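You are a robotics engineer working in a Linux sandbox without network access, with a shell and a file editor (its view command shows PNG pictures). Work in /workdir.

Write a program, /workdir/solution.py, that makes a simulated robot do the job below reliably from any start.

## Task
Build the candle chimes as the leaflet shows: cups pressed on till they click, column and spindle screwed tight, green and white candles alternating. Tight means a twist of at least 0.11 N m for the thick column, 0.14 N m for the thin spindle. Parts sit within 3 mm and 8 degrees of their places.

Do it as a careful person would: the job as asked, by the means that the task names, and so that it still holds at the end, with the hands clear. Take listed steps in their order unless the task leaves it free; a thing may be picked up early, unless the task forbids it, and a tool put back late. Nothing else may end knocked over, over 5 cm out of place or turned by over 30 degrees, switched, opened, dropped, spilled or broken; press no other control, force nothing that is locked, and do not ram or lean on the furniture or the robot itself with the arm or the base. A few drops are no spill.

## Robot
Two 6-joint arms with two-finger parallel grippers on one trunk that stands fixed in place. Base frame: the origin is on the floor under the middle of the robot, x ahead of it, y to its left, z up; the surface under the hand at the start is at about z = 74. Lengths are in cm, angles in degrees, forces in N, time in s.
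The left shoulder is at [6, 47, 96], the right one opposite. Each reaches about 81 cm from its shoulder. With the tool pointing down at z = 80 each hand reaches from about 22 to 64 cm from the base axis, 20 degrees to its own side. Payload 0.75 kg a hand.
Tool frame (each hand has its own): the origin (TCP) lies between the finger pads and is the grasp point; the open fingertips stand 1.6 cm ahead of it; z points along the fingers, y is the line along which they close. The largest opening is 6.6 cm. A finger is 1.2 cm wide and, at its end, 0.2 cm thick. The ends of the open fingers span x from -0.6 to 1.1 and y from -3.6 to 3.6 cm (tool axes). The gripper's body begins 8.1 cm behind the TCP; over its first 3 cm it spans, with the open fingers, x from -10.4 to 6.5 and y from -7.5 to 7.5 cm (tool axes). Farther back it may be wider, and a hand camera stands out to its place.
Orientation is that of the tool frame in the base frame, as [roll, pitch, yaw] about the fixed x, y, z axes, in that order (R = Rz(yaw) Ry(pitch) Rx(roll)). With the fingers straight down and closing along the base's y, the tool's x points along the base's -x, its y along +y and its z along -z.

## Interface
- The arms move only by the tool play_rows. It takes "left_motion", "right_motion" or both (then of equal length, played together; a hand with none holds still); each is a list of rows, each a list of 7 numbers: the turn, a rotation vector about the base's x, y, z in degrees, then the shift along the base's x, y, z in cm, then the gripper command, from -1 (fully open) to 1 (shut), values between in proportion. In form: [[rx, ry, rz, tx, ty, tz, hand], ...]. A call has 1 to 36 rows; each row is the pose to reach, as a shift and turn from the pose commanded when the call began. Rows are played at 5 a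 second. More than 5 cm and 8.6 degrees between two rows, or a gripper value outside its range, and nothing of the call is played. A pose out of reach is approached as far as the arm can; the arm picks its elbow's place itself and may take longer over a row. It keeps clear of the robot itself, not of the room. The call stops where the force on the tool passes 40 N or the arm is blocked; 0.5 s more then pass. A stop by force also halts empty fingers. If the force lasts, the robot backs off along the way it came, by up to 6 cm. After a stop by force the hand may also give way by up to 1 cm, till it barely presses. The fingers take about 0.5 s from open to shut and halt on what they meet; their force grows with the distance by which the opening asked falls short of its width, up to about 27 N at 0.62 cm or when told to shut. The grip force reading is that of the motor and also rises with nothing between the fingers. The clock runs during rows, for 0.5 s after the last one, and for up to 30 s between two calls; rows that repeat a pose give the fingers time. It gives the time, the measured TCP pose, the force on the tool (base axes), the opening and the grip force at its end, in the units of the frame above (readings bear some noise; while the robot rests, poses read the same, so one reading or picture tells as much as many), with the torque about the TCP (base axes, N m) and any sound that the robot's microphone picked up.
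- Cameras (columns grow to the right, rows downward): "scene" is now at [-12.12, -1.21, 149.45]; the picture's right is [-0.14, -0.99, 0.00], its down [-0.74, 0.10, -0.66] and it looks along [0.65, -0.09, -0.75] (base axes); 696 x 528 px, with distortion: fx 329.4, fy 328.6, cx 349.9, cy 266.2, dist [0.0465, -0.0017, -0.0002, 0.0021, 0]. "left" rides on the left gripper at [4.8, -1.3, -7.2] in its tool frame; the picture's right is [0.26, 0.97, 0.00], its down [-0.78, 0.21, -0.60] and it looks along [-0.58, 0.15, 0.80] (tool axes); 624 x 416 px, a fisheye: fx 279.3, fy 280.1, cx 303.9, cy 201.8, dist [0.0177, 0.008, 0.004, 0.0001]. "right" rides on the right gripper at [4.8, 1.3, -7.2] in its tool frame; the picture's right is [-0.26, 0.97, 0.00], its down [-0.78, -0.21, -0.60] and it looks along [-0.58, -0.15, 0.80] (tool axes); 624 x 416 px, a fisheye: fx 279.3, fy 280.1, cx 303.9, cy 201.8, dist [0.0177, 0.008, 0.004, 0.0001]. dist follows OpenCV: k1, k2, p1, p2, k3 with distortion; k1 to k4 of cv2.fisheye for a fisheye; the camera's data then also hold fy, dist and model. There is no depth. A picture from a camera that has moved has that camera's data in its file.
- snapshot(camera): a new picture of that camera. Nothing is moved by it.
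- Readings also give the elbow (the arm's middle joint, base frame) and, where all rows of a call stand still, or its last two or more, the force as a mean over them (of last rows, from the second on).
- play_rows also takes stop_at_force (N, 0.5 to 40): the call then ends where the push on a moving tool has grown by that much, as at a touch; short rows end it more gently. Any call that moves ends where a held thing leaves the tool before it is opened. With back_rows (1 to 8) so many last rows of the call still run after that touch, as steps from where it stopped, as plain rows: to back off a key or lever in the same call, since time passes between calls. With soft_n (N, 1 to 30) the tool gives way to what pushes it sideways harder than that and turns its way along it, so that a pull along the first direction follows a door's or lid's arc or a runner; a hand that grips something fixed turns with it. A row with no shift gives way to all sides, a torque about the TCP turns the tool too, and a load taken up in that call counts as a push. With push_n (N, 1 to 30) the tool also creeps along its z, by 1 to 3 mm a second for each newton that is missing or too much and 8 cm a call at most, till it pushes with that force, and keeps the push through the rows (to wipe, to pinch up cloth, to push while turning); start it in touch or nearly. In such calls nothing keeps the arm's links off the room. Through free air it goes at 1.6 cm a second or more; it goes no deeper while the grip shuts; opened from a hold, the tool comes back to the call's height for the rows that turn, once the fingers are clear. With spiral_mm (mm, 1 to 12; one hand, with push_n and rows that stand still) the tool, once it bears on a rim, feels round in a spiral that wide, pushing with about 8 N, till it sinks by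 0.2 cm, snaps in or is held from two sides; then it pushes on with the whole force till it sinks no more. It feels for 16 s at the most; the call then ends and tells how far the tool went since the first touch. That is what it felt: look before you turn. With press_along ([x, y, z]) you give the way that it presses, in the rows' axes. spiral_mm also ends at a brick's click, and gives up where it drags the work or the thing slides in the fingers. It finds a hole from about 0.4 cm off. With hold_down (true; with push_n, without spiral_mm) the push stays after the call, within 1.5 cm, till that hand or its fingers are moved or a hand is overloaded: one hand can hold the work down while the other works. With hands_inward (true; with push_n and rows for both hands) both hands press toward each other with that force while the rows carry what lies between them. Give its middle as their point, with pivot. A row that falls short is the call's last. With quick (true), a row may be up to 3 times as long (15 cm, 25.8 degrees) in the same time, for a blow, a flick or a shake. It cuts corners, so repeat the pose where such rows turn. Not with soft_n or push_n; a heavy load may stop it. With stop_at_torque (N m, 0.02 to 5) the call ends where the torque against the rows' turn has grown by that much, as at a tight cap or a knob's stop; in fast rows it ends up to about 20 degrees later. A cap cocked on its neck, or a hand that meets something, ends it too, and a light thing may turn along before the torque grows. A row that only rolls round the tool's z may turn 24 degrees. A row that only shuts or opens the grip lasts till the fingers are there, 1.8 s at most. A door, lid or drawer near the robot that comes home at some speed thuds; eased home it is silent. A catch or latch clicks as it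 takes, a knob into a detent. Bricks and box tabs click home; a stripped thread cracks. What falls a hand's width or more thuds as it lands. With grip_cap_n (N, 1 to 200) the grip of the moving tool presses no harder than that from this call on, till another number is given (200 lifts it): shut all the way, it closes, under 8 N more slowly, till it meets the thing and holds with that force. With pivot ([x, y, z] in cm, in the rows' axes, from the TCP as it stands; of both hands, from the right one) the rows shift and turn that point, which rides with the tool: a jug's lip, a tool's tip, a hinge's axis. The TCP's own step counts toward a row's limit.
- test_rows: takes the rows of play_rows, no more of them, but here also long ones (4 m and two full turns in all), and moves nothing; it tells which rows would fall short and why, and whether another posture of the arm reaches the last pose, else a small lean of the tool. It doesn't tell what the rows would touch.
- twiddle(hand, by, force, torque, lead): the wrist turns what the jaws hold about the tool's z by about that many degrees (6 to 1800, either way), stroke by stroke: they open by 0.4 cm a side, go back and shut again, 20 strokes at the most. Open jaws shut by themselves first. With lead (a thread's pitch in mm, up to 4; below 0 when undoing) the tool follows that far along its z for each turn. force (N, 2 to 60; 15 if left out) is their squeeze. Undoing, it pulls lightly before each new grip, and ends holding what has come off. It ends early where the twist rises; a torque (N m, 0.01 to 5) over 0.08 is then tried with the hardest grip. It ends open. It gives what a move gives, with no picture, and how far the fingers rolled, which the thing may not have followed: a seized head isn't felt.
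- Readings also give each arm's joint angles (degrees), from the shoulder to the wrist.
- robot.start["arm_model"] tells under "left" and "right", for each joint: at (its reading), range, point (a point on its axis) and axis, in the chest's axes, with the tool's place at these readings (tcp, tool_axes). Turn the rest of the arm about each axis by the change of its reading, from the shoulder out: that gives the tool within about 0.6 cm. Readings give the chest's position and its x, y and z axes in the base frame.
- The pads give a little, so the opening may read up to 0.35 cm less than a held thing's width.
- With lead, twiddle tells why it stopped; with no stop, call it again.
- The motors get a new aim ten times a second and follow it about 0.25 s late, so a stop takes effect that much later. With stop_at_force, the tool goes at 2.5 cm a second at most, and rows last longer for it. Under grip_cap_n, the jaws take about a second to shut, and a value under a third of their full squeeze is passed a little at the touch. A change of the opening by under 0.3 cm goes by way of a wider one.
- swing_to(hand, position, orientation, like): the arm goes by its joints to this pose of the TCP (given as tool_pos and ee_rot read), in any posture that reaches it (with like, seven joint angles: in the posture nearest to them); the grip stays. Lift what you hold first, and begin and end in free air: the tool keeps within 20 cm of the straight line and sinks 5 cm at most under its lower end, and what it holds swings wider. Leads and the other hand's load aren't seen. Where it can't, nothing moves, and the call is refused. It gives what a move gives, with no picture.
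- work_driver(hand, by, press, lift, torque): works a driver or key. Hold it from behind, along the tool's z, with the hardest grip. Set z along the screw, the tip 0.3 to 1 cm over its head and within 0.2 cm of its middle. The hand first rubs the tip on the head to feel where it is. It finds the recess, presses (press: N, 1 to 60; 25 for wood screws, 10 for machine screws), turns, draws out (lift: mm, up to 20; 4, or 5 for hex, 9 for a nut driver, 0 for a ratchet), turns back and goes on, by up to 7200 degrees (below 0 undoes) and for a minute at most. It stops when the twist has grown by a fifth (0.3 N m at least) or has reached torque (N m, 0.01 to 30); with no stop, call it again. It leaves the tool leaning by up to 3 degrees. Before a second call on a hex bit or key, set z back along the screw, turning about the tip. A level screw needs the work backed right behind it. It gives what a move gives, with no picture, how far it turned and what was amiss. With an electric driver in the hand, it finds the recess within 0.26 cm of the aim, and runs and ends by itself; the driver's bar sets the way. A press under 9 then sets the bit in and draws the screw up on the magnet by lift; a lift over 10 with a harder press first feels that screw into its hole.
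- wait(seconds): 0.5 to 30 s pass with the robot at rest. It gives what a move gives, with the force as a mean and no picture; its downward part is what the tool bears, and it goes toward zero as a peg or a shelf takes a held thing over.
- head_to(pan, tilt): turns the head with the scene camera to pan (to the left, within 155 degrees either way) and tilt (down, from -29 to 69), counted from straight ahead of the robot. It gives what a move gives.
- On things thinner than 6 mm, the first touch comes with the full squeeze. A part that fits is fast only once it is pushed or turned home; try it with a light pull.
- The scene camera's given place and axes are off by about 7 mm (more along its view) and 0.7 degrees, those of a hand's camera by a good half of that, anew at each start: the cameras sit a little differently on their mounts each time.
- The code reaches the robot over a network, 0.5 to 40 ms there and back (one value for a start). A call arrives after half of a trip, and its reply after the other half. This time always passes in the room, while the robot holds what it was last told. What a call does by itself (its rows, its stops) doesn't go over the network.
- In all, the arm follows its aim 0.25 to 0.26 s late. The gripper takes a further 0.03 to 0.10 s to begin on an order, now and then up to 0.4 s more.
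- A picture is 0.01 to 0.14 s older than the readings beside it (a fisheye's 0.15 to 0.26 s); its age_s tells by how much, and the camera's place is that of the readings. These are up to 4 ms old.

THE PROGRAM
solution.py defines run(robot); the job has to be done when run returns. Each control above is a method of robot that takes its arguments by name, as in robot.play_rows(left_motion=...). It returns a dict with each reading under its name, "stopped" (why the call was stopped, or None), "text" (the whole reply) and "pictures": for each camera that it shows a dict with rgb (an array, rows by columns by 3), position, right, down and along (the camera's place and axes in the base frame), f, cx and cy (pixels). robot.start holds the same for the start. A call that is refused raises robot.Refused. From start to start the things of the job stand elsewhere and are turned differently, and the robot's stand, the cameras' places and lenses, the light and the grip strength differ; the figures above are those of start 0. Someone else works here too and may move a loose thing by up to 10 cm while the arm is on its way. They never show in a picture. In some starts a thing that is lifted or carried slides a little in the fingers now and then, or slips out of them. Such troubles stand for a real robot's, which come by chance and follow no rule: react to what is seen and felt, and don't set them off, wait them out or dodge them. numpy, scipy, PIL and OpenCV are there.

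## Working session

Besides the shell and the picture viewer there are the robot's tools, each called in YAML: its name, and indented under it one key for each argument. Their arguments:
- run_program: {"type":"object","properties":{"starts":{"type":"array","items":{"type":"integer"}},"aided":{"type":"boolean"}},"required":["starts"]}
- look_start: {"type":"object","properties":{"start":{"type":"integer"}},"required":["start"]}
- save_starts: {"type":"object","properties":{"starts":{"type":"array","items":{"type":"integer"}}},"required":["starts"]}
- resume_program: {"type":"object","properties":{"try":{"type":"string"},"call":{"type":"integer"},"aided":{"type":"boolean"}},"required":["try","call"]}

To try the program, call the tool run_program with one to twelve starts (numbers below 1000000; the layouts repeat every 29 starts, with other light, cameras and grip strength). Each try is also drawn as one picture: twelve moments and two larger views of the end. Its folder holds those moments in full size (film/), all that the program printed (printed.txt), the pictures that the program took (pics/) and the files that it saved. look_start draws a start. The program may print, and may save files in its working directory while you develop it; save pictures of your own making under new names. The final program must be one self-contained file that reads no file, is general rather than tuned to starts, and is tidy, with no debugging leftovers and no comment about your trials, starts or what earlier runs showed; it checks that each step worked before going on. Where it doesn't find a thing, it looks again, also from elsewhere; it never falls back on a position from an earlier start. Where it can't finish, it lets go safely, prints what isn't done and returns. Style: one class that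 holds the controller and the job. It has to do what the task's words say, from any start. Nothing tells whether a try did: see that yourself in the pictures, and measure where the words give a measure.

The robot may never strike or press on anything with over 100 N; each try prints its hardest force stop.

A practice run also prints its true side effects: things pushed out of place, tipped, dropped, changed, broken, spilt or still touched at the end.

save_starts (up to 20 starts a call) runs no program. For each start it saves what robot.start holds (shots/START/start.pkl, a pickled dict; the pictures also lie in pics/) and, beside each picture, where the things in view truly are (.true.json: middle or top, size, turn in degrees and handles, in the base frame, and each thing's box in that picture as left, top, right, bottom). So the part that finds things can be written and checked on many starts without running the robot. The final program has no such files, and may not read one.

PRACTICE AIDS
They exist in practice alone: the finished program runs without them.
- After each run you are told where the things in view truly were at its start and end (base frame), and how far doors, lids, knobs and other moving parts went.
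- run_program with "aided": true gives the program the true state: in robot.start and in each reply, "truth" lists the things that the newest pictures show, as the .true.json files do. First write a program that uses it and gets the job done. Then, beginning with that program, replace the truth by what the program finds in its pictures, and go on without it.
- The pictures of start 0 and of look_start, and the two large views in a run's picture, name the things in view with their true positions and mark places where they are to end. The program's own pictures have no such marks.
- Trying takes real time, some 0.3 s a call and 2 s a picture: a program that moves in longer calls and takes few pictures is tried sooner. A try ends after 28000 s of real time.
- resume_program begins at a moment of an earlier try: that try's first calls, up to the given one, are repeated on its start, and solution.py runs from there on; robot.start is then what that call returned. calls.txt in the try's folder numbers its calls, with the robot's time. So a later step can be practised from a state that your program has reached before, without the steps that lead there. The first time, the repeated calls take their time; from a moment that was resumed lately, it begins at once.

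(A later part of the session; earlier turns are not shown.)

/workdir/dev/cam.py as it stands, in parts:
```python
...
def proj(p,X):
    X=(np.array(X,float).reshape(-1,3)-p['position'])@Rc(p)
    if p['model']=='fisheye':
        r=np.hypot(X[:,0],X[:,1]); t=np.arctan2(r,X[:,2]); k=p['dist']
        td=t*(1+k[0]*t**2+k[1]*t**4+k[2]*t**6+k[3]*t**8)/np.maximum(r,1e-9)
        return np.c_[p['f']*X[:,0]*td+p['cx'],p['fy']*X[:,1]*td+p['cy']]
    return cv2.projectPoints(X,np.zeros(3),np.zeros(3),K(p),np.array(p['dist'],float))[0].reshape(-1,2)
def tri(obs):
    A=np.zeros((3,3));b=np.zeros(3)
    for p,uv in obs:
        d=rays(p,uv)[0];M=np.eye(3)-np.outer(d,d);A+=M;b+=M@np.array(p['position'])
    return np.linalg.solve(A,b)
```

View /workdir/m.png

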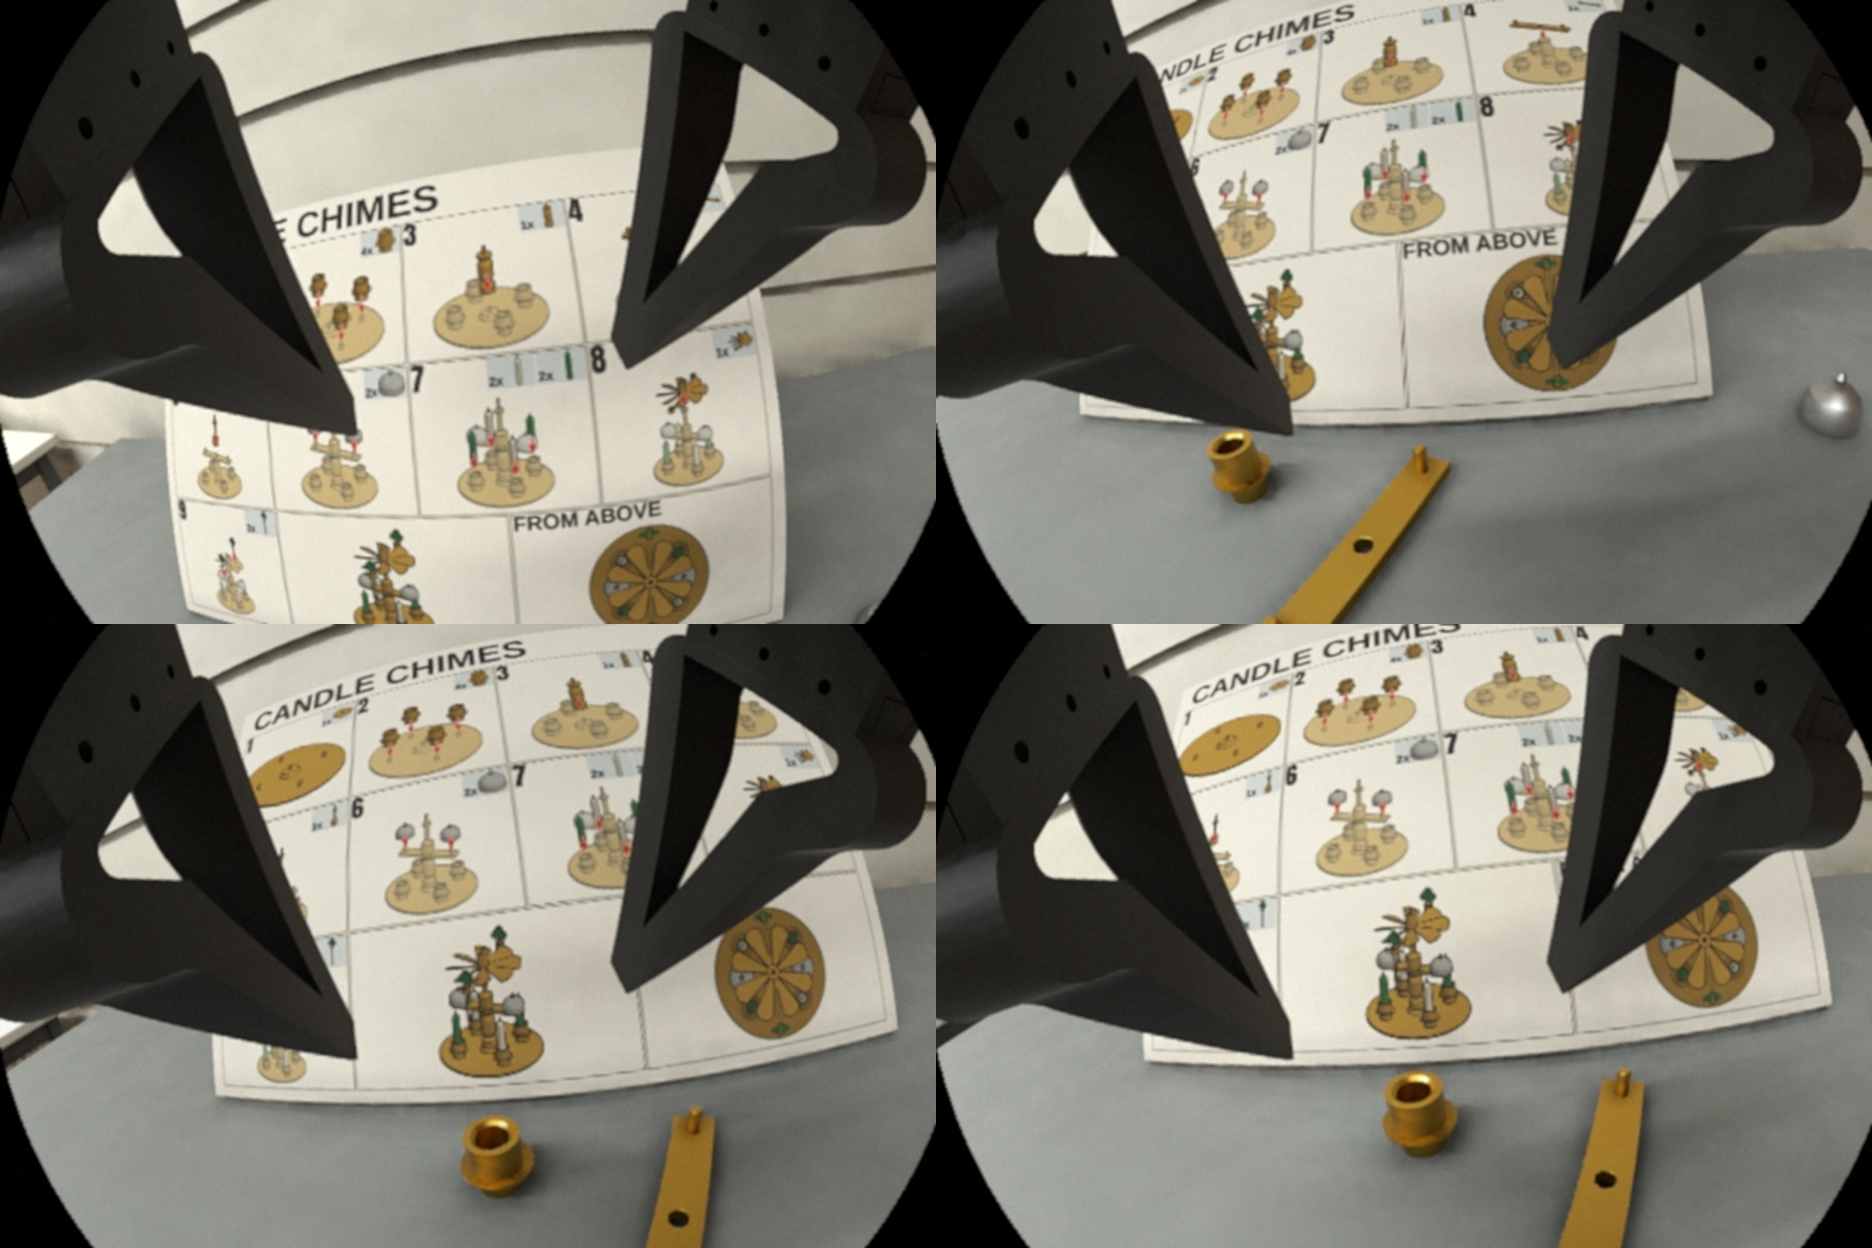

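```bash
cd /workdir; python3 -c "
import sys; sys.path.insert(0,'dev')
from cam import *
from scipy.spatial.transform import Rotation as Rot
np.set_printoptions(precision=3,suppress=True)
L=lambda n: json.load(open(f'runs/003_start0/pics/{n}.json'))
def px(x,y,k): return (623.5-((x-(k%2)*936)+.5)/1.5, 415.5-((y-(k//2)*624)+.5)/1.5)
a,b,c=L('008_right'),L('010_right'),L('012_right')
print('br',tri([(b,px(1711,395,1)),(c,px(896,1029,2))]))
print('3',tri([(a,px(405,225,0)),(b,px(1324,32,1)),(c,px(496,665,2))]))
print('from',tri([(a,px(510,516,0)),(b,px(1399,241,1)),(c,px(641,896,2))][:2]))
print('cup',tri([(b,px(1233,443,1)),(c,px(494,1131,2))]))
for st in (0,5):
  s=pickle.load(open(f'shots/{st}/start.pkl','rb'))
  for h in ('left','right'):
    m=s['arm_model'][h]; P=np.array(m['point']);A=np.array(m['axis']);t=np.array(m['tcp']);T=np.array(m['tool_axes']).T
    for j in range(7):
        R=Rot.from_rotvec(-A[j]*m['at'][j],degrees=True).as_matrix()
        o=P[j].copy(); P[j+1:]=(P[j+1:]-o)@R.T+o; A[j+1:]=A[j+1:]@R.T; t=R@(t-o)+o; T=R@T
    print(h,np.c_[P,A].tolist() if 0 else '',t,T.round(2).tolist()); 
    if st==0: print(np.c_[P,A])
"
```

```text
br [ 61.036 -19.474  76.179]
3 [75.489 -4.321 92.595]
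from [64.213 -8.721 83.805]
cup [57.917 -2.642 78.705]
left  [11.94  46.999 79.989] [[1.0, 0.0, -0.0], [-0.0, 1.0, 0.0], [0.0, -0.0, 1.0]]
[[ 6.    47.    -4.81   0.     0.    -1.   ]
 [ 6.    47.     0.    -0.     1.     0.   ]
 [ 6.    47.     0.     0.     0.     0.   ]
 [11.948 47.002 30.    -0.     1.    -0.   ]
 [11.949 47.005 50.004  0.    -0.    -1.   ]
 [11.944 47.003 60.008  0.     1.     0.   ]
 [11.948 47.    70.489  0.    -0.    -1.   ]]
right  [ 11.939 -46.998  79.967] [[1.0, -0.0, -0.0], [0.0, 1.0, 0.0], [0.0, -0.0, 1.0]]
[[  6.    -47.     -4.8     0.      0.      1.   ]
 [  6.    -47.      0.      0.      1.      0.   ]
 [  6.    -47.      0.      0.      0.      0.   ]
 [ 11.959 -46.997  30.      0.      1.     -0.   ]
 [ 11.96  -46.997  49.995  -0.      0.      1.   ]
 [ 11.955 -47.001  59.996   0.      1.     -0.   ]
 [ 11.951 -46.996  70.466  -0.      0.      1.   ]]
left  [11.946 47.002 79.97 ] [[1.0, 0.0, -0.0], [-0.0, 1.0, -0.0], [0.0, 0.0, 1.0]]
right  [ 11.955 -47.002  79.974] [[1.0, -0.0, -0.0], [0.0, 1.0, -0.0], [0.0, 0.0, 1.0]]
```

```bash
cd /workdir; cat > dev/lib.py <<'EOF'
import numpy as np, pickle, os, sys, time
from scipy.spatial.transform import Rotation as Rot
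np.set_printoptions(precision=2,suppress=True,linewidth=200)
def R_of(e): return Rot.from_euler('xyz',e,degrees=True).as_matrix()
def eul(R): return Rot.from_matrix(R).as_euler('xyz',degrees=True)
def rv(v): return Rot.from_rotvec(v,degrees=True).as_matrix()
def vr(R): return Rot.from_matrix(R).as_rotvec(degrees=True)
def Rz(a): return rv([0,0,a])
def Ry(a): return rv([0,a,0])
def Rx(a): return rv([a,0,0])
DOWN=np.diag([-1.,1,-1])
SH={'left':np.array([6,47,96.]),'right':np.array([6,-47,96.])}
SG={'left':-1,'right':1}
def tool(yaw,pitch=0): return Rz(yaw)@Ry(-pitch)@DOWN
def radial(h,p): d=np.array(p[:2])-SH[h][:2]; return np.degrees(np.arctan2(d[1],d[0]))
def reach(h,p,R): return np.linalg.norm(np.array(p)-20*R[:,2]-SH[h])
CAM={'left':np.array([4.8,-1.3,-7.2]),'right':np.array([4.8,1.3,-7.2])}
ALONG={'left':np.array([-.58,.15,.8]),'right':np.array([-.58,-.15,.8])}
class C:
    def __init__(s,robot):
        s.r=robot; s.last=robot.start; s.log=[]
        s.cmd={h:s.pose(h) for h in ('left','right')}
        s.g={h:(-1 if s.last[h+'_opening']>6 else 1) for h in ('left','right')}
    def pose(s,h): return np.array(s.last[h+'_tool_pos']),R_of(s.last[h+'_ee_rot'])
    def move(s,h,p,R,step=4,hold=0,**kw):
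        if reach(h,p,R)>59.5: print('out of reach',h,p,reach(h,p,R)); return False
        p0,R0=s.cmd[h]; d=np.array(p)-p0; w=vr(R@R0.T)
        n=int(max(1,np.ceil(np.linalg.norm(d)/step),np.ceil(np.linalg.norm(w)/8)))
        rows=[list(w*(i+1)/n)+list(d*(i+1)/n)+[s.g[h]] for i in range(n)]; rows+=[rows[-1]]*hold
        s.last=s.r.play_rows(**{h+'_motion':rows},**kw); s.cmd[h]=(np.array(p,float),R)
        s.extra()
        return True
    def extra(s):
        e=[l for l in s.last['text'].split('\n') if not l.startswith(('time','left_','right_','chest','head','left joints','right joints','truth'))]
        if e: print('  >>',e)
    def snap(s,cam,tag=''):
        r=s.r.snapshot(camera=cam); p=r['pictures'][cam]
        s.log.append(dict(tag=tag,cam=cam,pic=p,read={k:v for k,v in s.last.items() if k not in('pictures','text','truth')},truth=r.get('truth'),cmd=dict(s.cmd))); return p
    def save(s): pickle.dump(s.log,open('log.pkl','wb'))
    def view(s,h,target,dist,pitch,dyaw=0,tag='',safe=92):
        R=tool(radial(h,target)+dyaw,pitch); p=np.array(target)-R@(CAM[h]+dist*ALONG[h])
        if reach(h,p,R)>59.5: print('cannot',tag); return
        p0,R0=s.cmd[h]
        if safe:
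            s.move(h,[p0[0],p0[1],max(safe,p0[2])],R0); s.move(h,[p[0],p[1],max(safe,p[2])],R)
        s.move(h,p,R,hold=1); s.snap(h,tag)
EOF
cat > solution.py <<'EOF'
import sys; sys.path.insert(0,'/workdir/dev')
from lib import *
def run(robot):
    c=C(robot)
    c.move('left',[30,45,100],DOWN)
    c.view('right',[47.2,-44.7,76],16,-20,tag='fan top')
    c.view('right',[47.2,-44.7,76],16,25,dyaw=-80,tag='fan side')
    c.view('right',[41.2,-44,75.5],12,10,dyaw=-40,tag='fan end')
    c.view('right',[46.4,-27.1,80.5],13,35,dyaw=0,tag='striker')
    c.view('right',[33,-24.5,78],13.5,30,dyaw=0,tag='spindle')
    c.view('right',[38.9,-5.7,76],13,20,tag='foot')
    c.view('right',[25.5,-13.5,75.5],12.5,25,tag='bell')
    c.view('right',[71,-12,79.5],13,30,dyaw=-10,tag='above')
    c.view('right',[78,-15,96],13,40,dyaw=-10,tag='4')
    c.view('right',[74.5,-14,88],13,35,dyaw=-10,tag='8',safe=0)
    c.move('right',[50,-20,100],tool(20,20))
    c.move('right',[30,-45,100],DOWN)
    c.view('left',[32.2,19.4,78],13.5,30,tag='column')
    c.view('left',[25.4,31.1,75.5],12.5,25,tag='cup')
    c.view('left',[71,2,79.5],13,40,dyaw=15,tag='whole')
    c.view('left',[71,14,79.5],13,35,dyaw=15,tag='9',safe=0)
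    c.view('left',[74.5,12,88],13,35,dyaw=15,tag='5',safe=0)
    c.save()
EOF
cat > dev/mont.py <<'EOF'
import pickle,sys,glob,numpy as np,cv2
def last(): return sorted(glob.glob('/workdir/runs/*'))[-1]
def load(r=None):
    d=last() if r is None else glob.glob(f'/workdir/runs/{int(r):03d}_*')[0]
    return pickle.load(open(d+'/log.pkl','rb'))
def mont(ims,cols,out='/workdir/m.png',tags=None):
    h=max(i.shape[0] for i in ims);w=max(i.shape[1] for i in ims);rows=-(-len(ims)//cols)
    M=np.zeros((rows*h,cols*w,3),np.uint8)
    for k,i in enumerate(ims):
        i=np.ascontiguousarray(i)
        if i.ndim==2: i=cv2.cvtColor(i,cv2.COLOR_GRAY2RGB)
        if tags: cv2.putText(i,str(tags[k]),(3,14),0,.45,(255,0,255),1)
        M[k//cols*h:k//cols*h+i.shape[0],k%cols*w:k%cols*w+i.shape[1]]=i
    cv2.imwrite(out,M[...,::-1])
def crop(im,c,w,h,s,flip=True):
    A=np.array([[1/s,0,c[0]-w/2],[0,1/s,c[1]-h/2]])
    o=cv2.warpAffine(im,A,(int(w*s),int(h*s)),flags=cv2.INTER_CUBIC|cv2.WARP_INVERSE_MAP)
    return o[::-1,::-1].copy() if flip else o
EOF
```

```text
(no output)
```

run_program:
  starts: [0]
  aided: true

```text
start 0: the program ran to its end; ended at 53 s after 41 calls; force stops 0; side effects: none; picture: runs/004_start0/film.png
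truly, at the start (base frame, cm): chimes foot middle [38.9, -5.7, 75.1], turned -80.0 degrees; green chime candle middle [41.4, 27.6, 77.6], turned -103.0 degrees; white chime candle middle [40.4, 22.7, 77.6], turned -103.0 degrees; green chime candle middle [39.3, 17.8, 77.6], turned -103.0 degrees; white chime candle middle [38.2, 12.9, 77.6], turned -103.0 degrees; bell bar middle [58.5, -4.9, 74.9], turned -23.0 degrees; bell middle [25.5, -13.5, 75.3], turned -169.0 degrees; bell middle [62.7, -27.3, 75.3], turned -63.0 degrees; fan wheel middle [47.2, -44.7, 75.7], turned 172.0 degrees; clover striker middle [46.2, -21.0, 79.0], turned -87.0 degrees; clover striker middle [46.4, -27.1, 79.0], turned -87.0 degrees; candle cup middle [61.7, 1.5, 75.4], turned 8.0 degrees; candle cup middle [25.4, 31.1, 75.4], turned 167.0 degrees; candle cup middle [30.7, 7.8, 75.4], turned -4.0 degrees; candle cup middle [49.6, 22.0, 75.4], turned 1.0 degrees; thick column middle [32.2, 19.4, 77.8], turned -47.0 degrees
truly, at the end (base frame, cm): chimes foot middle [38.9, -5.7, 75.1], turned -80.0 degrees; green chime candle middle [41.4, 27.6, 77.6], turned -103.0 degrees; white chime candle middle [40.4, 22.7, 77.6], turned -103.0 degrees; green chime candle middle [39.3, 17.8, 77.6], turned -103.0 degrees; white chime candle middle [38.2, 12.9, 77.6], turned -103.0 degrees; bell bar middle [58.5, -4.9, 74.9], turned -23.0 degrees; bell middle [25.5, -13.5, 75.3], turned -169.0 degrees; bell middle [62.7, -27.3, 75.3], turned -63.0 degrees; fan wheel middle [47.2, -44.7, 75.7], turned 172.0 degrees; clover striker middle [46.2, -21.0, 79.0], turned -87.0 degrees; clover striker middle [46.4, -27.1, 79.0], turned -87.0 degrees; candle cup middle [61.7, 1.5, 75.4], turned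 8.0 degrees; candle cup middle [25.4, 31.1, 75.4], turned 167.0 degrees; candle cup middle [30.7, 7.8, 75.4], turned -4.0 degrees; candle cup middle [49.6, 22.0, 75.4], turned 1.0 degrees; thick column middle [32.2, 19.4, 77.8], turned -47.0 degrees
  >> ["right hand out of reach, approached as far as the arm can: row 3 (row 3: the arm can't take that pose from this posture; short by 1.8 cm and 0.0 degrees)"]
  >> ["right hand out of reach, approached as far as the arm can: row 4 (row 4: the arm would meet the robot's body; short by 2.4 cm and 0.0 degrees)"]
cannot above
cannot 4
cannot 8
  >> ["left hand out of reach, approached as far as the arm can: row 3 (row 3: the arm would meet the robot's body; short by 1.1 cm and 0.0 degrees)"]
cannot whole
cannot 5
```

```bash
cd /workdir; python3 -c "
import sys; sys.path.insert(0,'dev')
from mont import *
L=load()
for l in L: print(l['tag'],l['read'][l['cam']+'_tool_pos'],l['cmd'][l['cam']][0].round(1),l['read'][l['cam']+'_joint angles'])
mont([crop(l['pic']['rgb'],(304,170),420,340,1.2) for l in L[:9]],3,tags=[l['tag'] for l in L])
"
```

```text
fan top [44.92, -43.44, 83.57] [ 44.8 -43.7  82.8] [4.5, 31.0, 0.0, 91.8, 1.4, 76.8, 1.1]
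fan side [46.73, -38.16, 80.02] [ 46.8 -38.2  79.2] [24.1, 30.8, 0.0, 102.9, -31.5, 55.1, 121.2]
fan end [39.58, -41.92, 78.58] [ 39.4 -42.1  77.5] [12.9, 16.7, 0.0, 129.2, -16.0, 27.2, 61.6]
striker [42.52, -28.15, 84.01] [ 42.5 -28.3  81.5] [27.2, 11.0, 0.0, 132.3, 7.5, 1.1, -7.0]
spindle [29.02, -26.5, 82.45] [ 29.1 -26.8  79.6] [41.7, 0.5, 0.0, 150.7, -1.6, -1.7, 2.9]
foot [35.97, -8.07, 80.56] [36.1 -8.2 78.1] [52.2, 29.1, 0.0, 102.7, 1.2, 27.7, 0.0]
bell [23.32, -16.13, 82.45] [ 23.3 -16.2  77. ] [60.1, 7.0, 0.0, 138.2, 7.1, 9.2, -6.9]
column [28.72, 22.2, 80.54] [28.6 22.1 79.6] [47.3, 8.7, 0.0, 145.6, -3.7, -4.9, 4.3]
cup [22.48, 32.71, 82.75] [22.4 32.8 77. ] [40.3, -15.5, 0.0, 164.7, 7.7, 5.1, -7.0]
9 [66.4, 14.31, 85.03] [66.9 14.2 80.5] [31.4, 56.6, 0.0, 45.3, -14.6, 45.4, 26.1]
```

View /workdir/m.png

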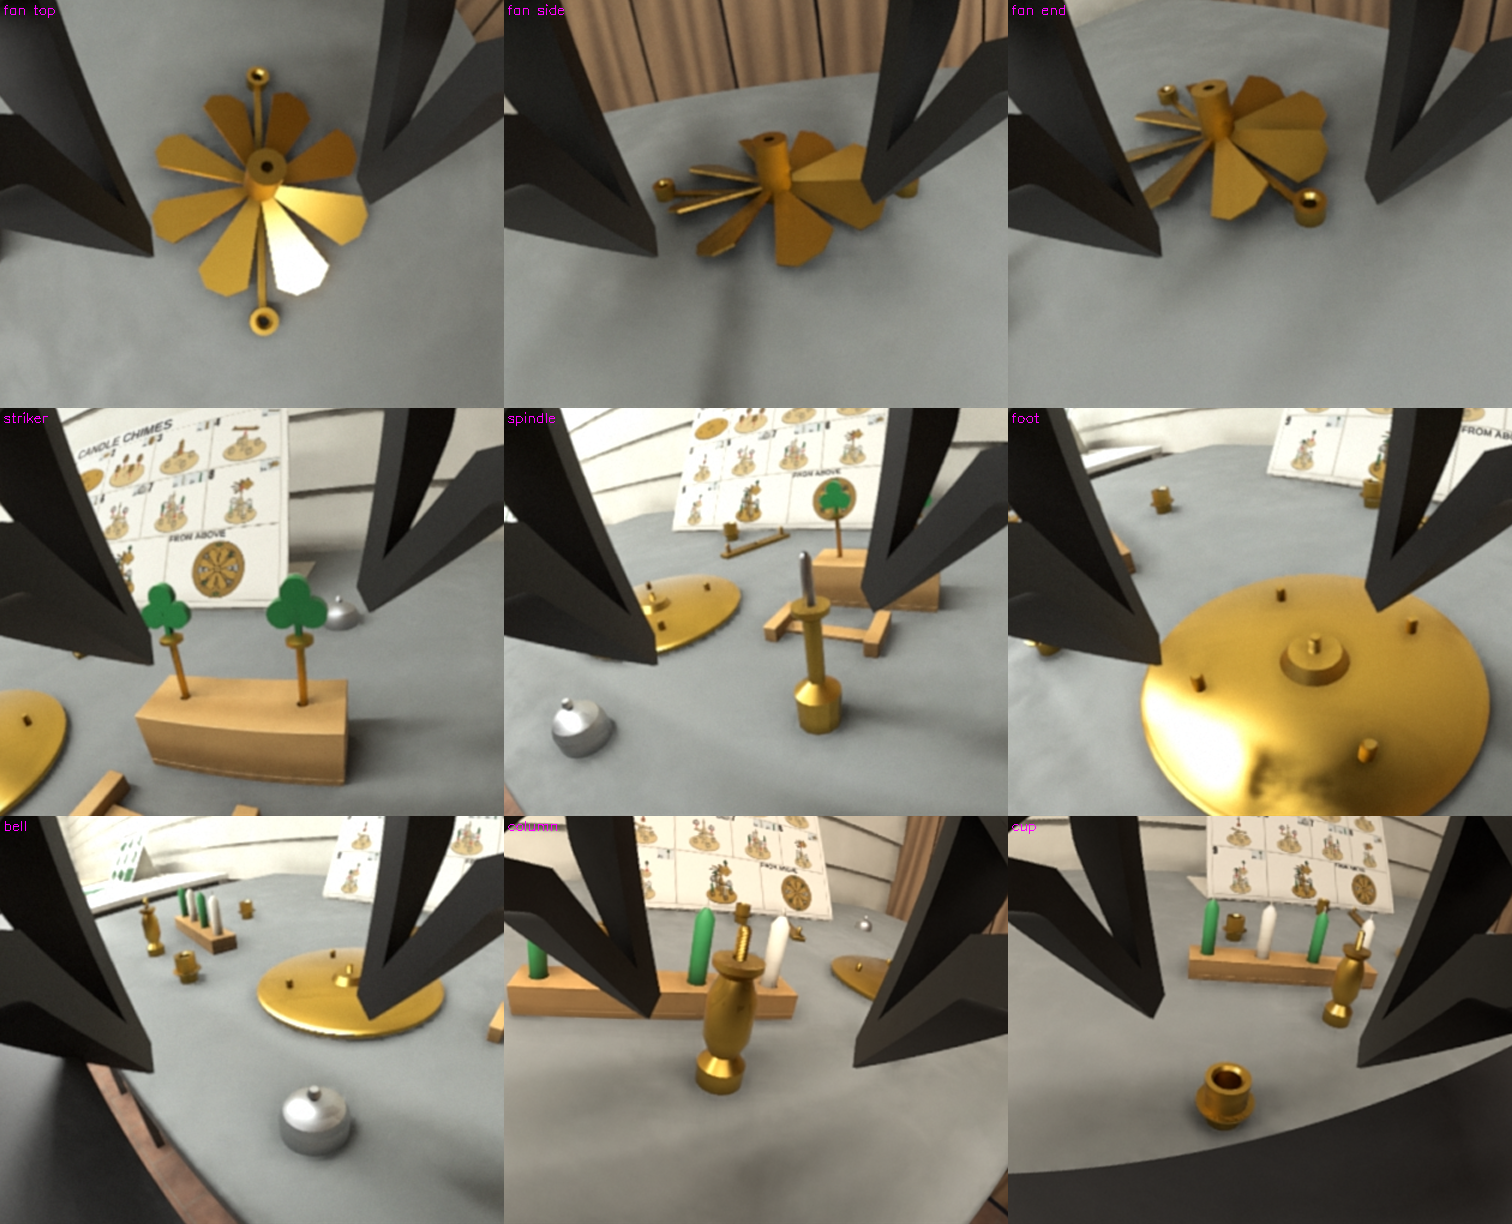

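```bash
cd /workdir; cat >> dev/lib.py <<'EOF'
L1=np.hypot(5.95,30);A0=np.degrees(np.arctan2(5.95,30));LT=19.975
def fk(h,q):
    s=SG[h];R=Rz(s*q[0])@Ry(q[1]);p=SH[h]+R@[5.95,0,30];R=R@Ry(q[2]);p=p+R@[0,0,30]
    R=R@Rz(s*q[3])@Ry(q[4])@Rz(s*q[5]);return p+R@[0,0,LT],R
def ik(h,p,R):
    s=SG[h];W=p-LT*R[:,2]-SH[h];az=np.degrees(np.arctan2(W[1],W[0]));D=np.linalg.norm(W)
    th=np.degrees(np.arctan2(np.hypot(W[0],W[1]),W[2]))
    a=np.degrees(np.arccos(np.clip((L1**2+D**2-900)/(2*L1*D),-1,1)));b=np.degrees(np.arccos(np.clip((900+D**2-L1**2)/(60*D),-1,1)))
    M=(Rz(az)@Ry(th+b)).T@R
    q4=np.degrees(np.arctan2(M[1,2],M[0,2]));q5=np.degrees(np.arccos(M[2,2]));q6=np.degrees(np.arctan2(M[2,1],-M[2,0]))
    return np.array([s*az,th-a-A0,a+b+A0,s*q4,q5,s*q6])
def qread(r,h): return np.array(r[h+'_joint angles'])[[0,1,3,4,5,6]]
EOF
cat > solution.py <<'EOF'
import sys; sys.path.insert(0,'/workdir/dev')
from lib import *
def run(robot):
    c=C(robot); rng=np.random.default_rng(0); h='right'; T=[]
    c.move('left',[30,45,100],DOWN)
    def rec(tag): T.append((tag,c.cmd[h],{k:v for k,v in c.last.items() if k not in('pictures','text','truth')},time.time()))
    p=np.array([35,-10,86.]);R=tool(45)
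    c.last=robot.swing_to(hand=h,position=list(p),orientation=list(eul(R))); c.extra(); c.cmd[h]=(p,R); rec('swing')
    c.last=robot.wait(seconds=2); rec('wait')
    c.last=robot.wait(seconds=5); rec('wait')
    for ax in range(3):
        for d in [.2]*6+[-.2]*12+[.2]*6:
            p=p+np.eye(3)[ax]*d; c.move(h,p,R); rec('ax%d'%ax)
    for d in [1]*5+[-1]*10+[1]*5:
        R=Rz(d)@R; c.move(h,p,R); rec('yaw')
    for i in range(40):
        yaw=rng.uniform(-60,150); 
        p=np.array([38.9,-5.7,0])+Rz(yaw)@[rng.uniform(-9,-1),rng.uniform(-2,4),rng.uniform(82,92)]
        R=tool(yaw,rng.uniform(-8,8))
        if c.move(h,p,R,hold=1): rec('big'); c.snap(h,str(i))
    c.save(); pickle.dump(T,open('T.pkl','wb'))
EOF
```

```text
(no output)
```

run_program:
  starts: [0]
  aided: true

```text
start 0: the program ran to its end; ended at 167 s after 176 calls; force stops 0; side effects: none; picture: runs/005_start0/film.png
truly, at the start (base frame, cm): chimes foot middle [38.9, -5.7, 75.1], turned -80.0 degrees; green chime candle middle [41.4, 27.6, 77.6], turned -103.0 degrees; white chime candle middle [40.4, 22.7, 77.6], turned -103.0 degrees; green chime candle middle [39.3, 17.8, 77.6], turned -103.0 degrees; white chime candle middle [38.2, 12.9, 77.6], turned -103.0 degrees; bell bar middle [58.5, -4.9, 74.9], turned -23.0 degrees; bell middle [25.5, -13.5, 75.3], turned -169.0 degrees; bell middle [62.7, -27.3, 75.3], turned -63.0 degrees; fan wheel middle [47.2, -44.7, 75.7], turned 172.0 degrees; clover striker middle [46.2, -21.0, 79.0], turned -87.0 degrees; clover striker middle [46.4, -27.1, 79.0], turned -87.0 degrees; candle cup middle [61.7, 1.5, 75.4], turned 8.0 degrees; candle cup middle [25.4, 31.1, 75.4], turned 167.0 degrees; candle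 cup middle [30.7, 7.8, 75.4], turned -4.0 degrees; candle cup middle [49.6, 22.0, 75.4], turned 1.0 degrees; thick column middle [32.2, 19.4, 77.8], turned -47.0 degrees
truly, at the end (base frame, cm): chimes foot middle [38.9, -5.7, 75.1], turned -80.0 degrees; green chime candle middle [41.4, 27.6, 77.6], turned -103.0 degrees; white chime candle middle [40.4, 22.7, 77.6], turned -103.0 degrees; green chime candle middle [39.3, 17.8, 77.6], turned -103.0 degrees; white chime candle middle [38.2, 12.9, 77.6], turned -103.0 degrees; bell bar middle [58.5, -4.9, 74.9], turned -23.0 degrees; bell middle [25.5, -13.5, 75.3], turned -169.0 degrees; bell middle [62.7, -27.3, 75.3], turned -63.0 degrees; fan wheel middle [47.2, -44.7, 75.7], turned 172.0 degrees; clover striker middle [46.2, -21.0, 79.0], turned -87.0 degrees; clover striker middle [46.4, -27.1, 79.0], turned -87.0 degrees; candle cup middle [61.7, 1.5, 75.4], turned 8.0 degrees; candle cup middle [25.4, 31.1, 75.4], turned 167.0 degrees; candle cup middle [30.7, 7.8, 75.4], turned -4.0 degrees; candle cup middle [49.6, 22.0, 75.4], turned 1.0 degrees; thick column middle [32.2, 19.4, 77.8], turned -47.0 degrees
  >> ['right hand out of reach, approached as far as the arm can: row 13 (row 13: joint 6 at its end (1 is at the shoulder); short by 0.6 cm and 8.0 degrees)']
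  >> ['right hand out of reach, approached as far as the arm can: row 1 (row 1: joint 6 at its end (1 is at the shoulder); short by 0.5 cm and 7.0 degrees)']
  >> ['right hand out of reach, approached as far as the arm can: row 10 (row 10: joint 6 at its end (1 is at the shoulder); short by 0.6 cm and 7.0 degrees)']
  >> ['right hand out of reach, approached as far as the arm can: row 1 (row 1: joint 6 at its end (1 is at the shoulder); short by 3.4 cm and 5.0 degrees)']
```

```bash
cd /workdir; python3 -c "
import sys; sys.path.insert(0,'dev')
from mont import *
from lib import *
T=pickle.load(open(last()+'/T.pkl','rb'));h='right'
t0=T[0][3]
for i,(tag,cmd,r,t) in enumerate(T):
    q=ik(h,np.array(r[h+'_tool_pos']),R_of(r[h+'_ee_rot']))
    if i<22 or 51<i<70 and i%2==0 or 75<i<90 and i%2 or i>120: print(tag,r['time'],'%.1f'%(t-t0),cmd[0],np.array(r[h+'_tool_pos'])-cmd[0],q-ik(h,*cmd),r[h+'_force'])
    t0=t
print(q-qread(r,h))
"
```

```text
swing 3.5 0.0 [ 35. -10.  86.] [-0.15  0.03 -0.06] [ 0.13  0.29 -0.38  0.08  0.68  0.2 ] [0.2, 1.6, 4.0]
wait 6.0 1.2 [ 35. -10.  86.] [-0.15 -0.03 -0.17] [ 0.08  0.37 -0.27  0.1   0.6   0.14] [0.4, 1.0, 3.1]
wait 11.6 2.9 [ 35. -10.  86.] [-0.15 -0.09 -0.3 ] [ 0.07  0.52 -0.27  0.01  0.65  0.17] [-1.3, -1.6, 2.6]
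ax0 12.3 0.9 [ 35.2 -10.   86. ] [-0.34 -0.11 -0.34] [0.24 0.33 0.16 0.01 0.42 0.33] [-4.9, -4.9, 3.3]
ax0 13.1 0.5 [ 35.4 -10.   86. ] [-0.4  -0.23 -0.44] [0.2  0.24 0.52 0.02 0.24 0.29] [-7.7, -10.7, 1.0]
ax0 13.8 0.5 [ 35.6 -10.   86. ] [-0.35 -0.15 -0.46] [0.22 0.36 0.35 0.01 0.19 0.31] [-8.8, -10.8, 0.4]
ax0 14.6 0.4 [ 35.8 -10.   86. ] [-0.36 -0.23 -0.46] [0.17 0.23 0.57 0.   0.1  0.26] [-8.0, -9.4, 0.1]
ax0 15.3 0.5 [ 36. -10.  86.] [-0.37 -0.21 -0.53] [ 0.19  0.31  0.59 -0.    0.01  0.29] [-8.9, -10.4, 0.2]
ax0 16.1 0.4 [ 36.2 -10.   86. ] [-0.38 -0.19 -0.54] [ 0.21  0.33  0.57 -0.    0.01  0.31] [-7.9, -10.5, 0.3]
ax0 16.8 0.4 [ 36. -10.  86.] [-0.17 -0.2  -0.55] [ 0.01  0.56  0.18 -0.    0.16  0.11] [-2.0, -2.5, 1.9]
ax0 17.6 0.8 [ 35.8 -10.   86. ] [ 0.02 -0.21 -0.56] [-0.18  0.77 -0.16 -0.01  0.3  -0.17] [0.3, -0.1, 1.4]
ax0 18.3 0.5 [ 35.6 -10.   86. ] [-0.06 -0.31 -0.78] [-0.2   1.04 -0.16  0.06  0.52 -0.23] [4.9, 5.0, 3.8]
ax0 19.1 0.4 [ 35.4 -10.   86. ] [-0.01 -0.33 -0.89] [-0.27  1.22 -0.24  0.07  0.52 -0.3 ] [4.6, 5.4, 1.7]
ax0 19.8 0.4 [ 35.2 -10.   86. ] [ 0.   -0.39 -1.07] [-0.29  1.44 -0.23 -0.01  0.5  -0.29] [5.8, 5.7, 1.3]
ax0 20.6 0.6 [ 35. -10.  86.] [-0.19 -0.39 -1.38] [-0.12  1.64  0.1   0.03  0.18 -0.14] [6.8, 8.2, -0.4]
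ax0 21.3 0.4 [ 34.8 -10.   86. ] [-0.24 -0.29 -1.46] [-0.    1.79 -0.    0.04  0.12 -0.02] [7.0, 6.4, -0.1]
ax0 22.1 0.4 [ 34.6 -10.   86. ] [-0.2  -0.36 -1.6 ] [-0.06  2.   -0.05 -0.04  0.17 -0.05] [6.9, 9.1, -1.6]
ax0 22.8 1.0 [ 34.4 -10.   86. ] [-0.34 -0.45 -1.86] [-0.01  2.16  0.25  0.02  0.01 -0.03] [8.3, 10.5, -2.1]
ax0 23.6 0.5 [ 34.2 -10.   86. ] [-0.24 -0.49 -1.94] [-0.15  2.34  0.11  0.03  0.07 -0.17] [9.1, 11.5, -2.5]
ax0 24.3 0.4 [ 34. -10.  86.] [-0.27 -0.55 -2.05] [-0.14  2.53  0.04 -0.02  0.26 -0.14] [9.2, 12.8, -3.7]
ax0 25.1 0.4 [ 33.8 -10.   86. ] [-0.28 -0.53 -2.01] [-0.11  2.51 -0.01 -0.01  0.32 -0.12] [10.3, 12.2, -2.9]
ax0 25.8 0.4 [ 34. -10.  86.] [-0.48 -0.53 -2.  ] [ 0.09  2.24  0.45 -0.02  0.04  0.09] [5.6, 7.4, -4.4]
ax2 49.1 1.0 [ 35.  -10.   86.4] [-0.23 -0.41 -1.38] [-0.08  1.3   0.68 -0.02 -0.47 -0.07] [-0.8, -2.0, -2.2]
ax2 50.6 0.6 [ 35.  -10.   86.8] [-0.33 -0.56 -1.74] [-0.08  1.66  0.83 -0.06 -0.37 -0.16] [-2.2, -3.3, -3.6]
ax2 52.1 0.5 [ 35.  -10.   87.2] [-0.41 -0.56 -1.95] [ 0.02  1.92  0.83 -0.12 -0.32  0.06] [-0.6, -2.7, -5.3]
ax2 53.6 0.4 [ 35.  -10.   86.8] [-0.34 -0.43 -1.5 ] [ 0.02  1.61  0.4  -0.05  0.11  0.04] [0.9, 1.6, -0.9]
ax2 55.1 0.6 [ 35.  -10.   86.4] [-0.25 -0.33 -1.14] [ 0.04  1.25  0.26 -0.12  0.11  0.08] [5.0, 7.5, 0.6]
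ax2 56.6 0.4 [ 35. -10.  86.] [-0.13 -0.23 -0.75] [-0.02  0.87  0.08 -0.07  0.16  0.01] [3.0, 5.2, 3.4]
ax2 58.1 0.4 [ 35.  -10.   85.6] [-0.11 -0.15 -0.43] [ 0.04  0.49  0.06 -0.13  0.17  0.1 ] [2.6, 3.6, 4.0]
ax2 59.6 1.1 [ 35.  -10.   85.2] [ 0.   -0.05 -0.21] [-0.02  0.36 -0.19 -0.06  0.24  0.01] [-0.2, 1.5, 4.0]
ax2 61.1 0.7 [ 35.  -10.   84.8] [ 0.02 -0.04 -0.2 ] [-0.03  0.39 -0.26 -0.06  0.28 -0.  ] [0.9, 1.5, 4.9]
yaw 67.8 0.4 [ 35. -10.  86.] [-0.32 -0.5  -1.43] [-0.    1.46  0.52 -0.17  0.04  0.27] [-1.4, -3.5, -2.0]
yaw 69.3 0.6 [ 35. -10.  86.] [-0.27 -0.4  -1.31] [-0.03  1.53  0.14 -0.03  0.34  0.08] [-3.9, -6.7, -2.0]
yaw 70.8 0.4 [ 35. -10.  86.] [-0.25 -0.39 -1.28] [-0.02  1.48  0.16 -0.08  0.27 -0.09] [-1.2, -1.5, -0.9]
yaw 72.3 0.5 [ 35. -10.  86.] [-0.24 -0.38 -1.27] [-0.01  1.5   0.1  -0.12  0.32 -0.16] [0.9, -1.0, -1.3]
yaw 73.8 0.4 [ 35. -10.  86.] [-0.28 -0.37 -1.24] [ 0.05  1.4   0.22 -0.17  0.22  0.02] [1.6, 0.4, -0.4]
yaw 75.3 1.0 [ 35. -10.  86.] [-0.28 -0.36 -1.24] [ 0.08  1.42  0.17 -0.21  0.26 -0.04] [1.1, 1.5, 0.0]
yaw 76.8 0.5 [ 35. -10.  86.] [-0.27 -0.36 -1.24] [ 0.05  1.38  0.25 -0.16  0.14 -0.09] [3.3, 5.1, -0.8]
big 139.4 2.4 [34.28 -8.48 87.6 ] [-0.29 -0.46 -2.11] [-0.04  2.38  0.3   0.01 -0.04  0.27] [9.9, 13.5, -3.6]
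big 141.2 2.3 [35.92 -5.23 91.59] [-0.21 -0.38 -0.47] [-0.01 -0.08  1.08 -0.14 -0.13 -0.5 ] [-9.1, -14.8, -2.4]
big 142.8 1.8 [33.96 -7.5  83.45] [-0.16 -0.37 -0.33] [-0.05  0.29  0.21 -0.12  0.6   0.35] [3.7, 5.2, 3.1]
big 145.6 2.4 [ 42.38 -14.15  86.15] [-0.74 -0.66 -2.41] [ 0.05  2.13  1.28 -0.22 -0.45  0.23] [-1.2, -0.2, -6.9]
big 148.9 2.6 [34.38 -1.36 88.53] [ 3.37 -6.08 -1.65] [  -7.19   -3.93   10.39    0.71   -4.33 -289.2 ] [-7.8, -10.4, 0.3]
big 149.7 2.2 [40.08 -7.2  90.65] [-2.32 -0.21 -3.73] [  -1.29   -5.89   17.76    8.28  -16.93 -138.93] [-10.2, -12.2, 1.0]
big 152.3 2.2 [33.35 -6.72 91.76] [-2.25 -0.36 -5.29] [   3.75   -2.18   15.36   -5.74  -18.89 -129.62] [7.9, 13.1, -3.0]
big 153.5 1.7 [31.81 -3.11 90.81] [-2.33 -0.21 -3.86] [   4.83   -4.31   15.83   -7.66  -17.8  -128.64] [-4.9, -12.2, 0.0]
big 154.9 1.9 [37.91 -6.02 83.83] [-2.44  0.34 -3.59] [   4.4    -2.51   13.96   -8.85  -18.6  -125.23] [0.4, 2.8, 5.4]
big 157.5 2.4 [ 36.68 -10.44  91.26] [-2.58  0.95 -7.73] [   0.91    1.71   14.32    7.9   -21.28 -111.89] [-0.7, 0.1, -7.9]
big 158.3 2.2 [ 43.48 -11.15  88.7 ] [-9.04  1.9  -4.64] [  6.92  -8.93  26.32   7.85 -24.01 -96.16] [-2.6, -1.3, -4.3]
big 162.9 3.2 [35.07 -0.1  87.61] [-8.4   2.07 -3.42] [ 11.59   4.55  -1.09  -7.14   5.27 -84.93] [-6.2, -18.9, 0.7]
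big 164.1 1.8 [34.75 -3.04 82.89] [-8.55  1.88 -4.41] [ 12.43   6.92  -2.49  -7.34   6.92 -81.62] [5.8, 14.0, -2.1]
big 166.9 2.4 [ 32.14 -12.13  91.78] [-8.55  2.21 -4.54] [ 15.54  -2.79  14.73 -10.69 -15.89 -75.86] [3.6, 13.3, -2.9]
[ 0.   -0.01  0.02 -0.   -0.    0.04]
```

```bash
cd /workdir; python3 -c "
import sys; sys.path.insert(0,'dev')
from mont import *
from cam import *
L=load(5); print(len(L))
ims=[]
for l in L[:6]:
    im=l['pic']['rgb'].copy(); a=np.linspace(0,6.283,60)
    for u in proj(l['pic'],np.c_[38.9+8*np.cos(a),-5.7+8*np.sin(a),74.2+0*a]): cv2.circle(im,tuple(u.round().astype(int)),1,(255,0,255),-1)
    for t in l['truth']: cv2.circle(im,tuple(proj(l['pic'],t['centre'])[0].round().astype(int)),2,(0,255,255),-1)
    ims.append(im[::-1,::-1])
mont(ims,3)
"
```

```text
40
```

View /workdir/m.png

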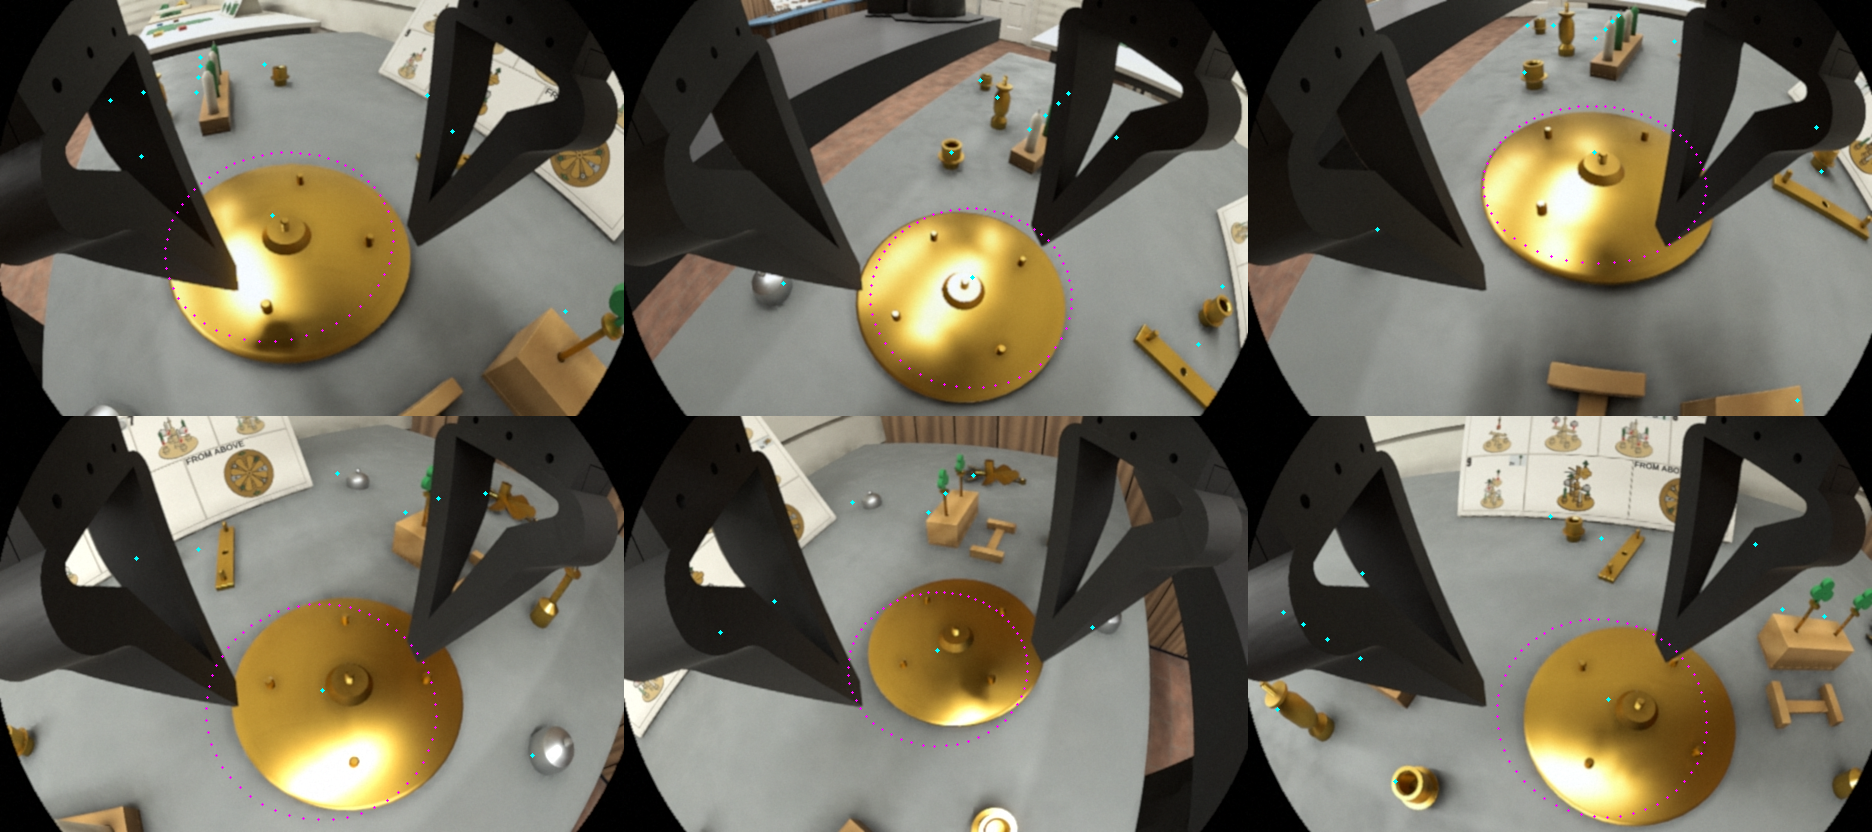

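```bash
cd /workdir; python3 -c "
import sys; sys.path.insert(0,'dev')
from mont import *
L={l['tag']:l for l in load(4)}
def c(k,x,y): return (304+210-(x-504*(k%3))/1.2, 170+170-(y-408*(k//3))/1.2)
ims=[crop(L['column']['pic']['rgb'],c(7,730,1005),90,170,4),crop(L['spindle']['pic']['rgb'],c(4,813,640),90,170,4),crop(L['striker']['pic']['rgb'],c(3,298,670),90,170,4),
np.vstack([crop(L['cup']['pic']['rgb'],c(8,1226,1096),72,68,5),crop(L['bell']['pic']['rgb'],c(6,315,1120),72,68,5)]),
np.vstack([crop(L['foot']['pic']['rgb'],c(5,1315,660),72,68,5),crop(L['foot']['pic']['rgb'],c(5,1367,750),36,34,10)])]
mont(ims,5)
"
```

```text
(no output)
```

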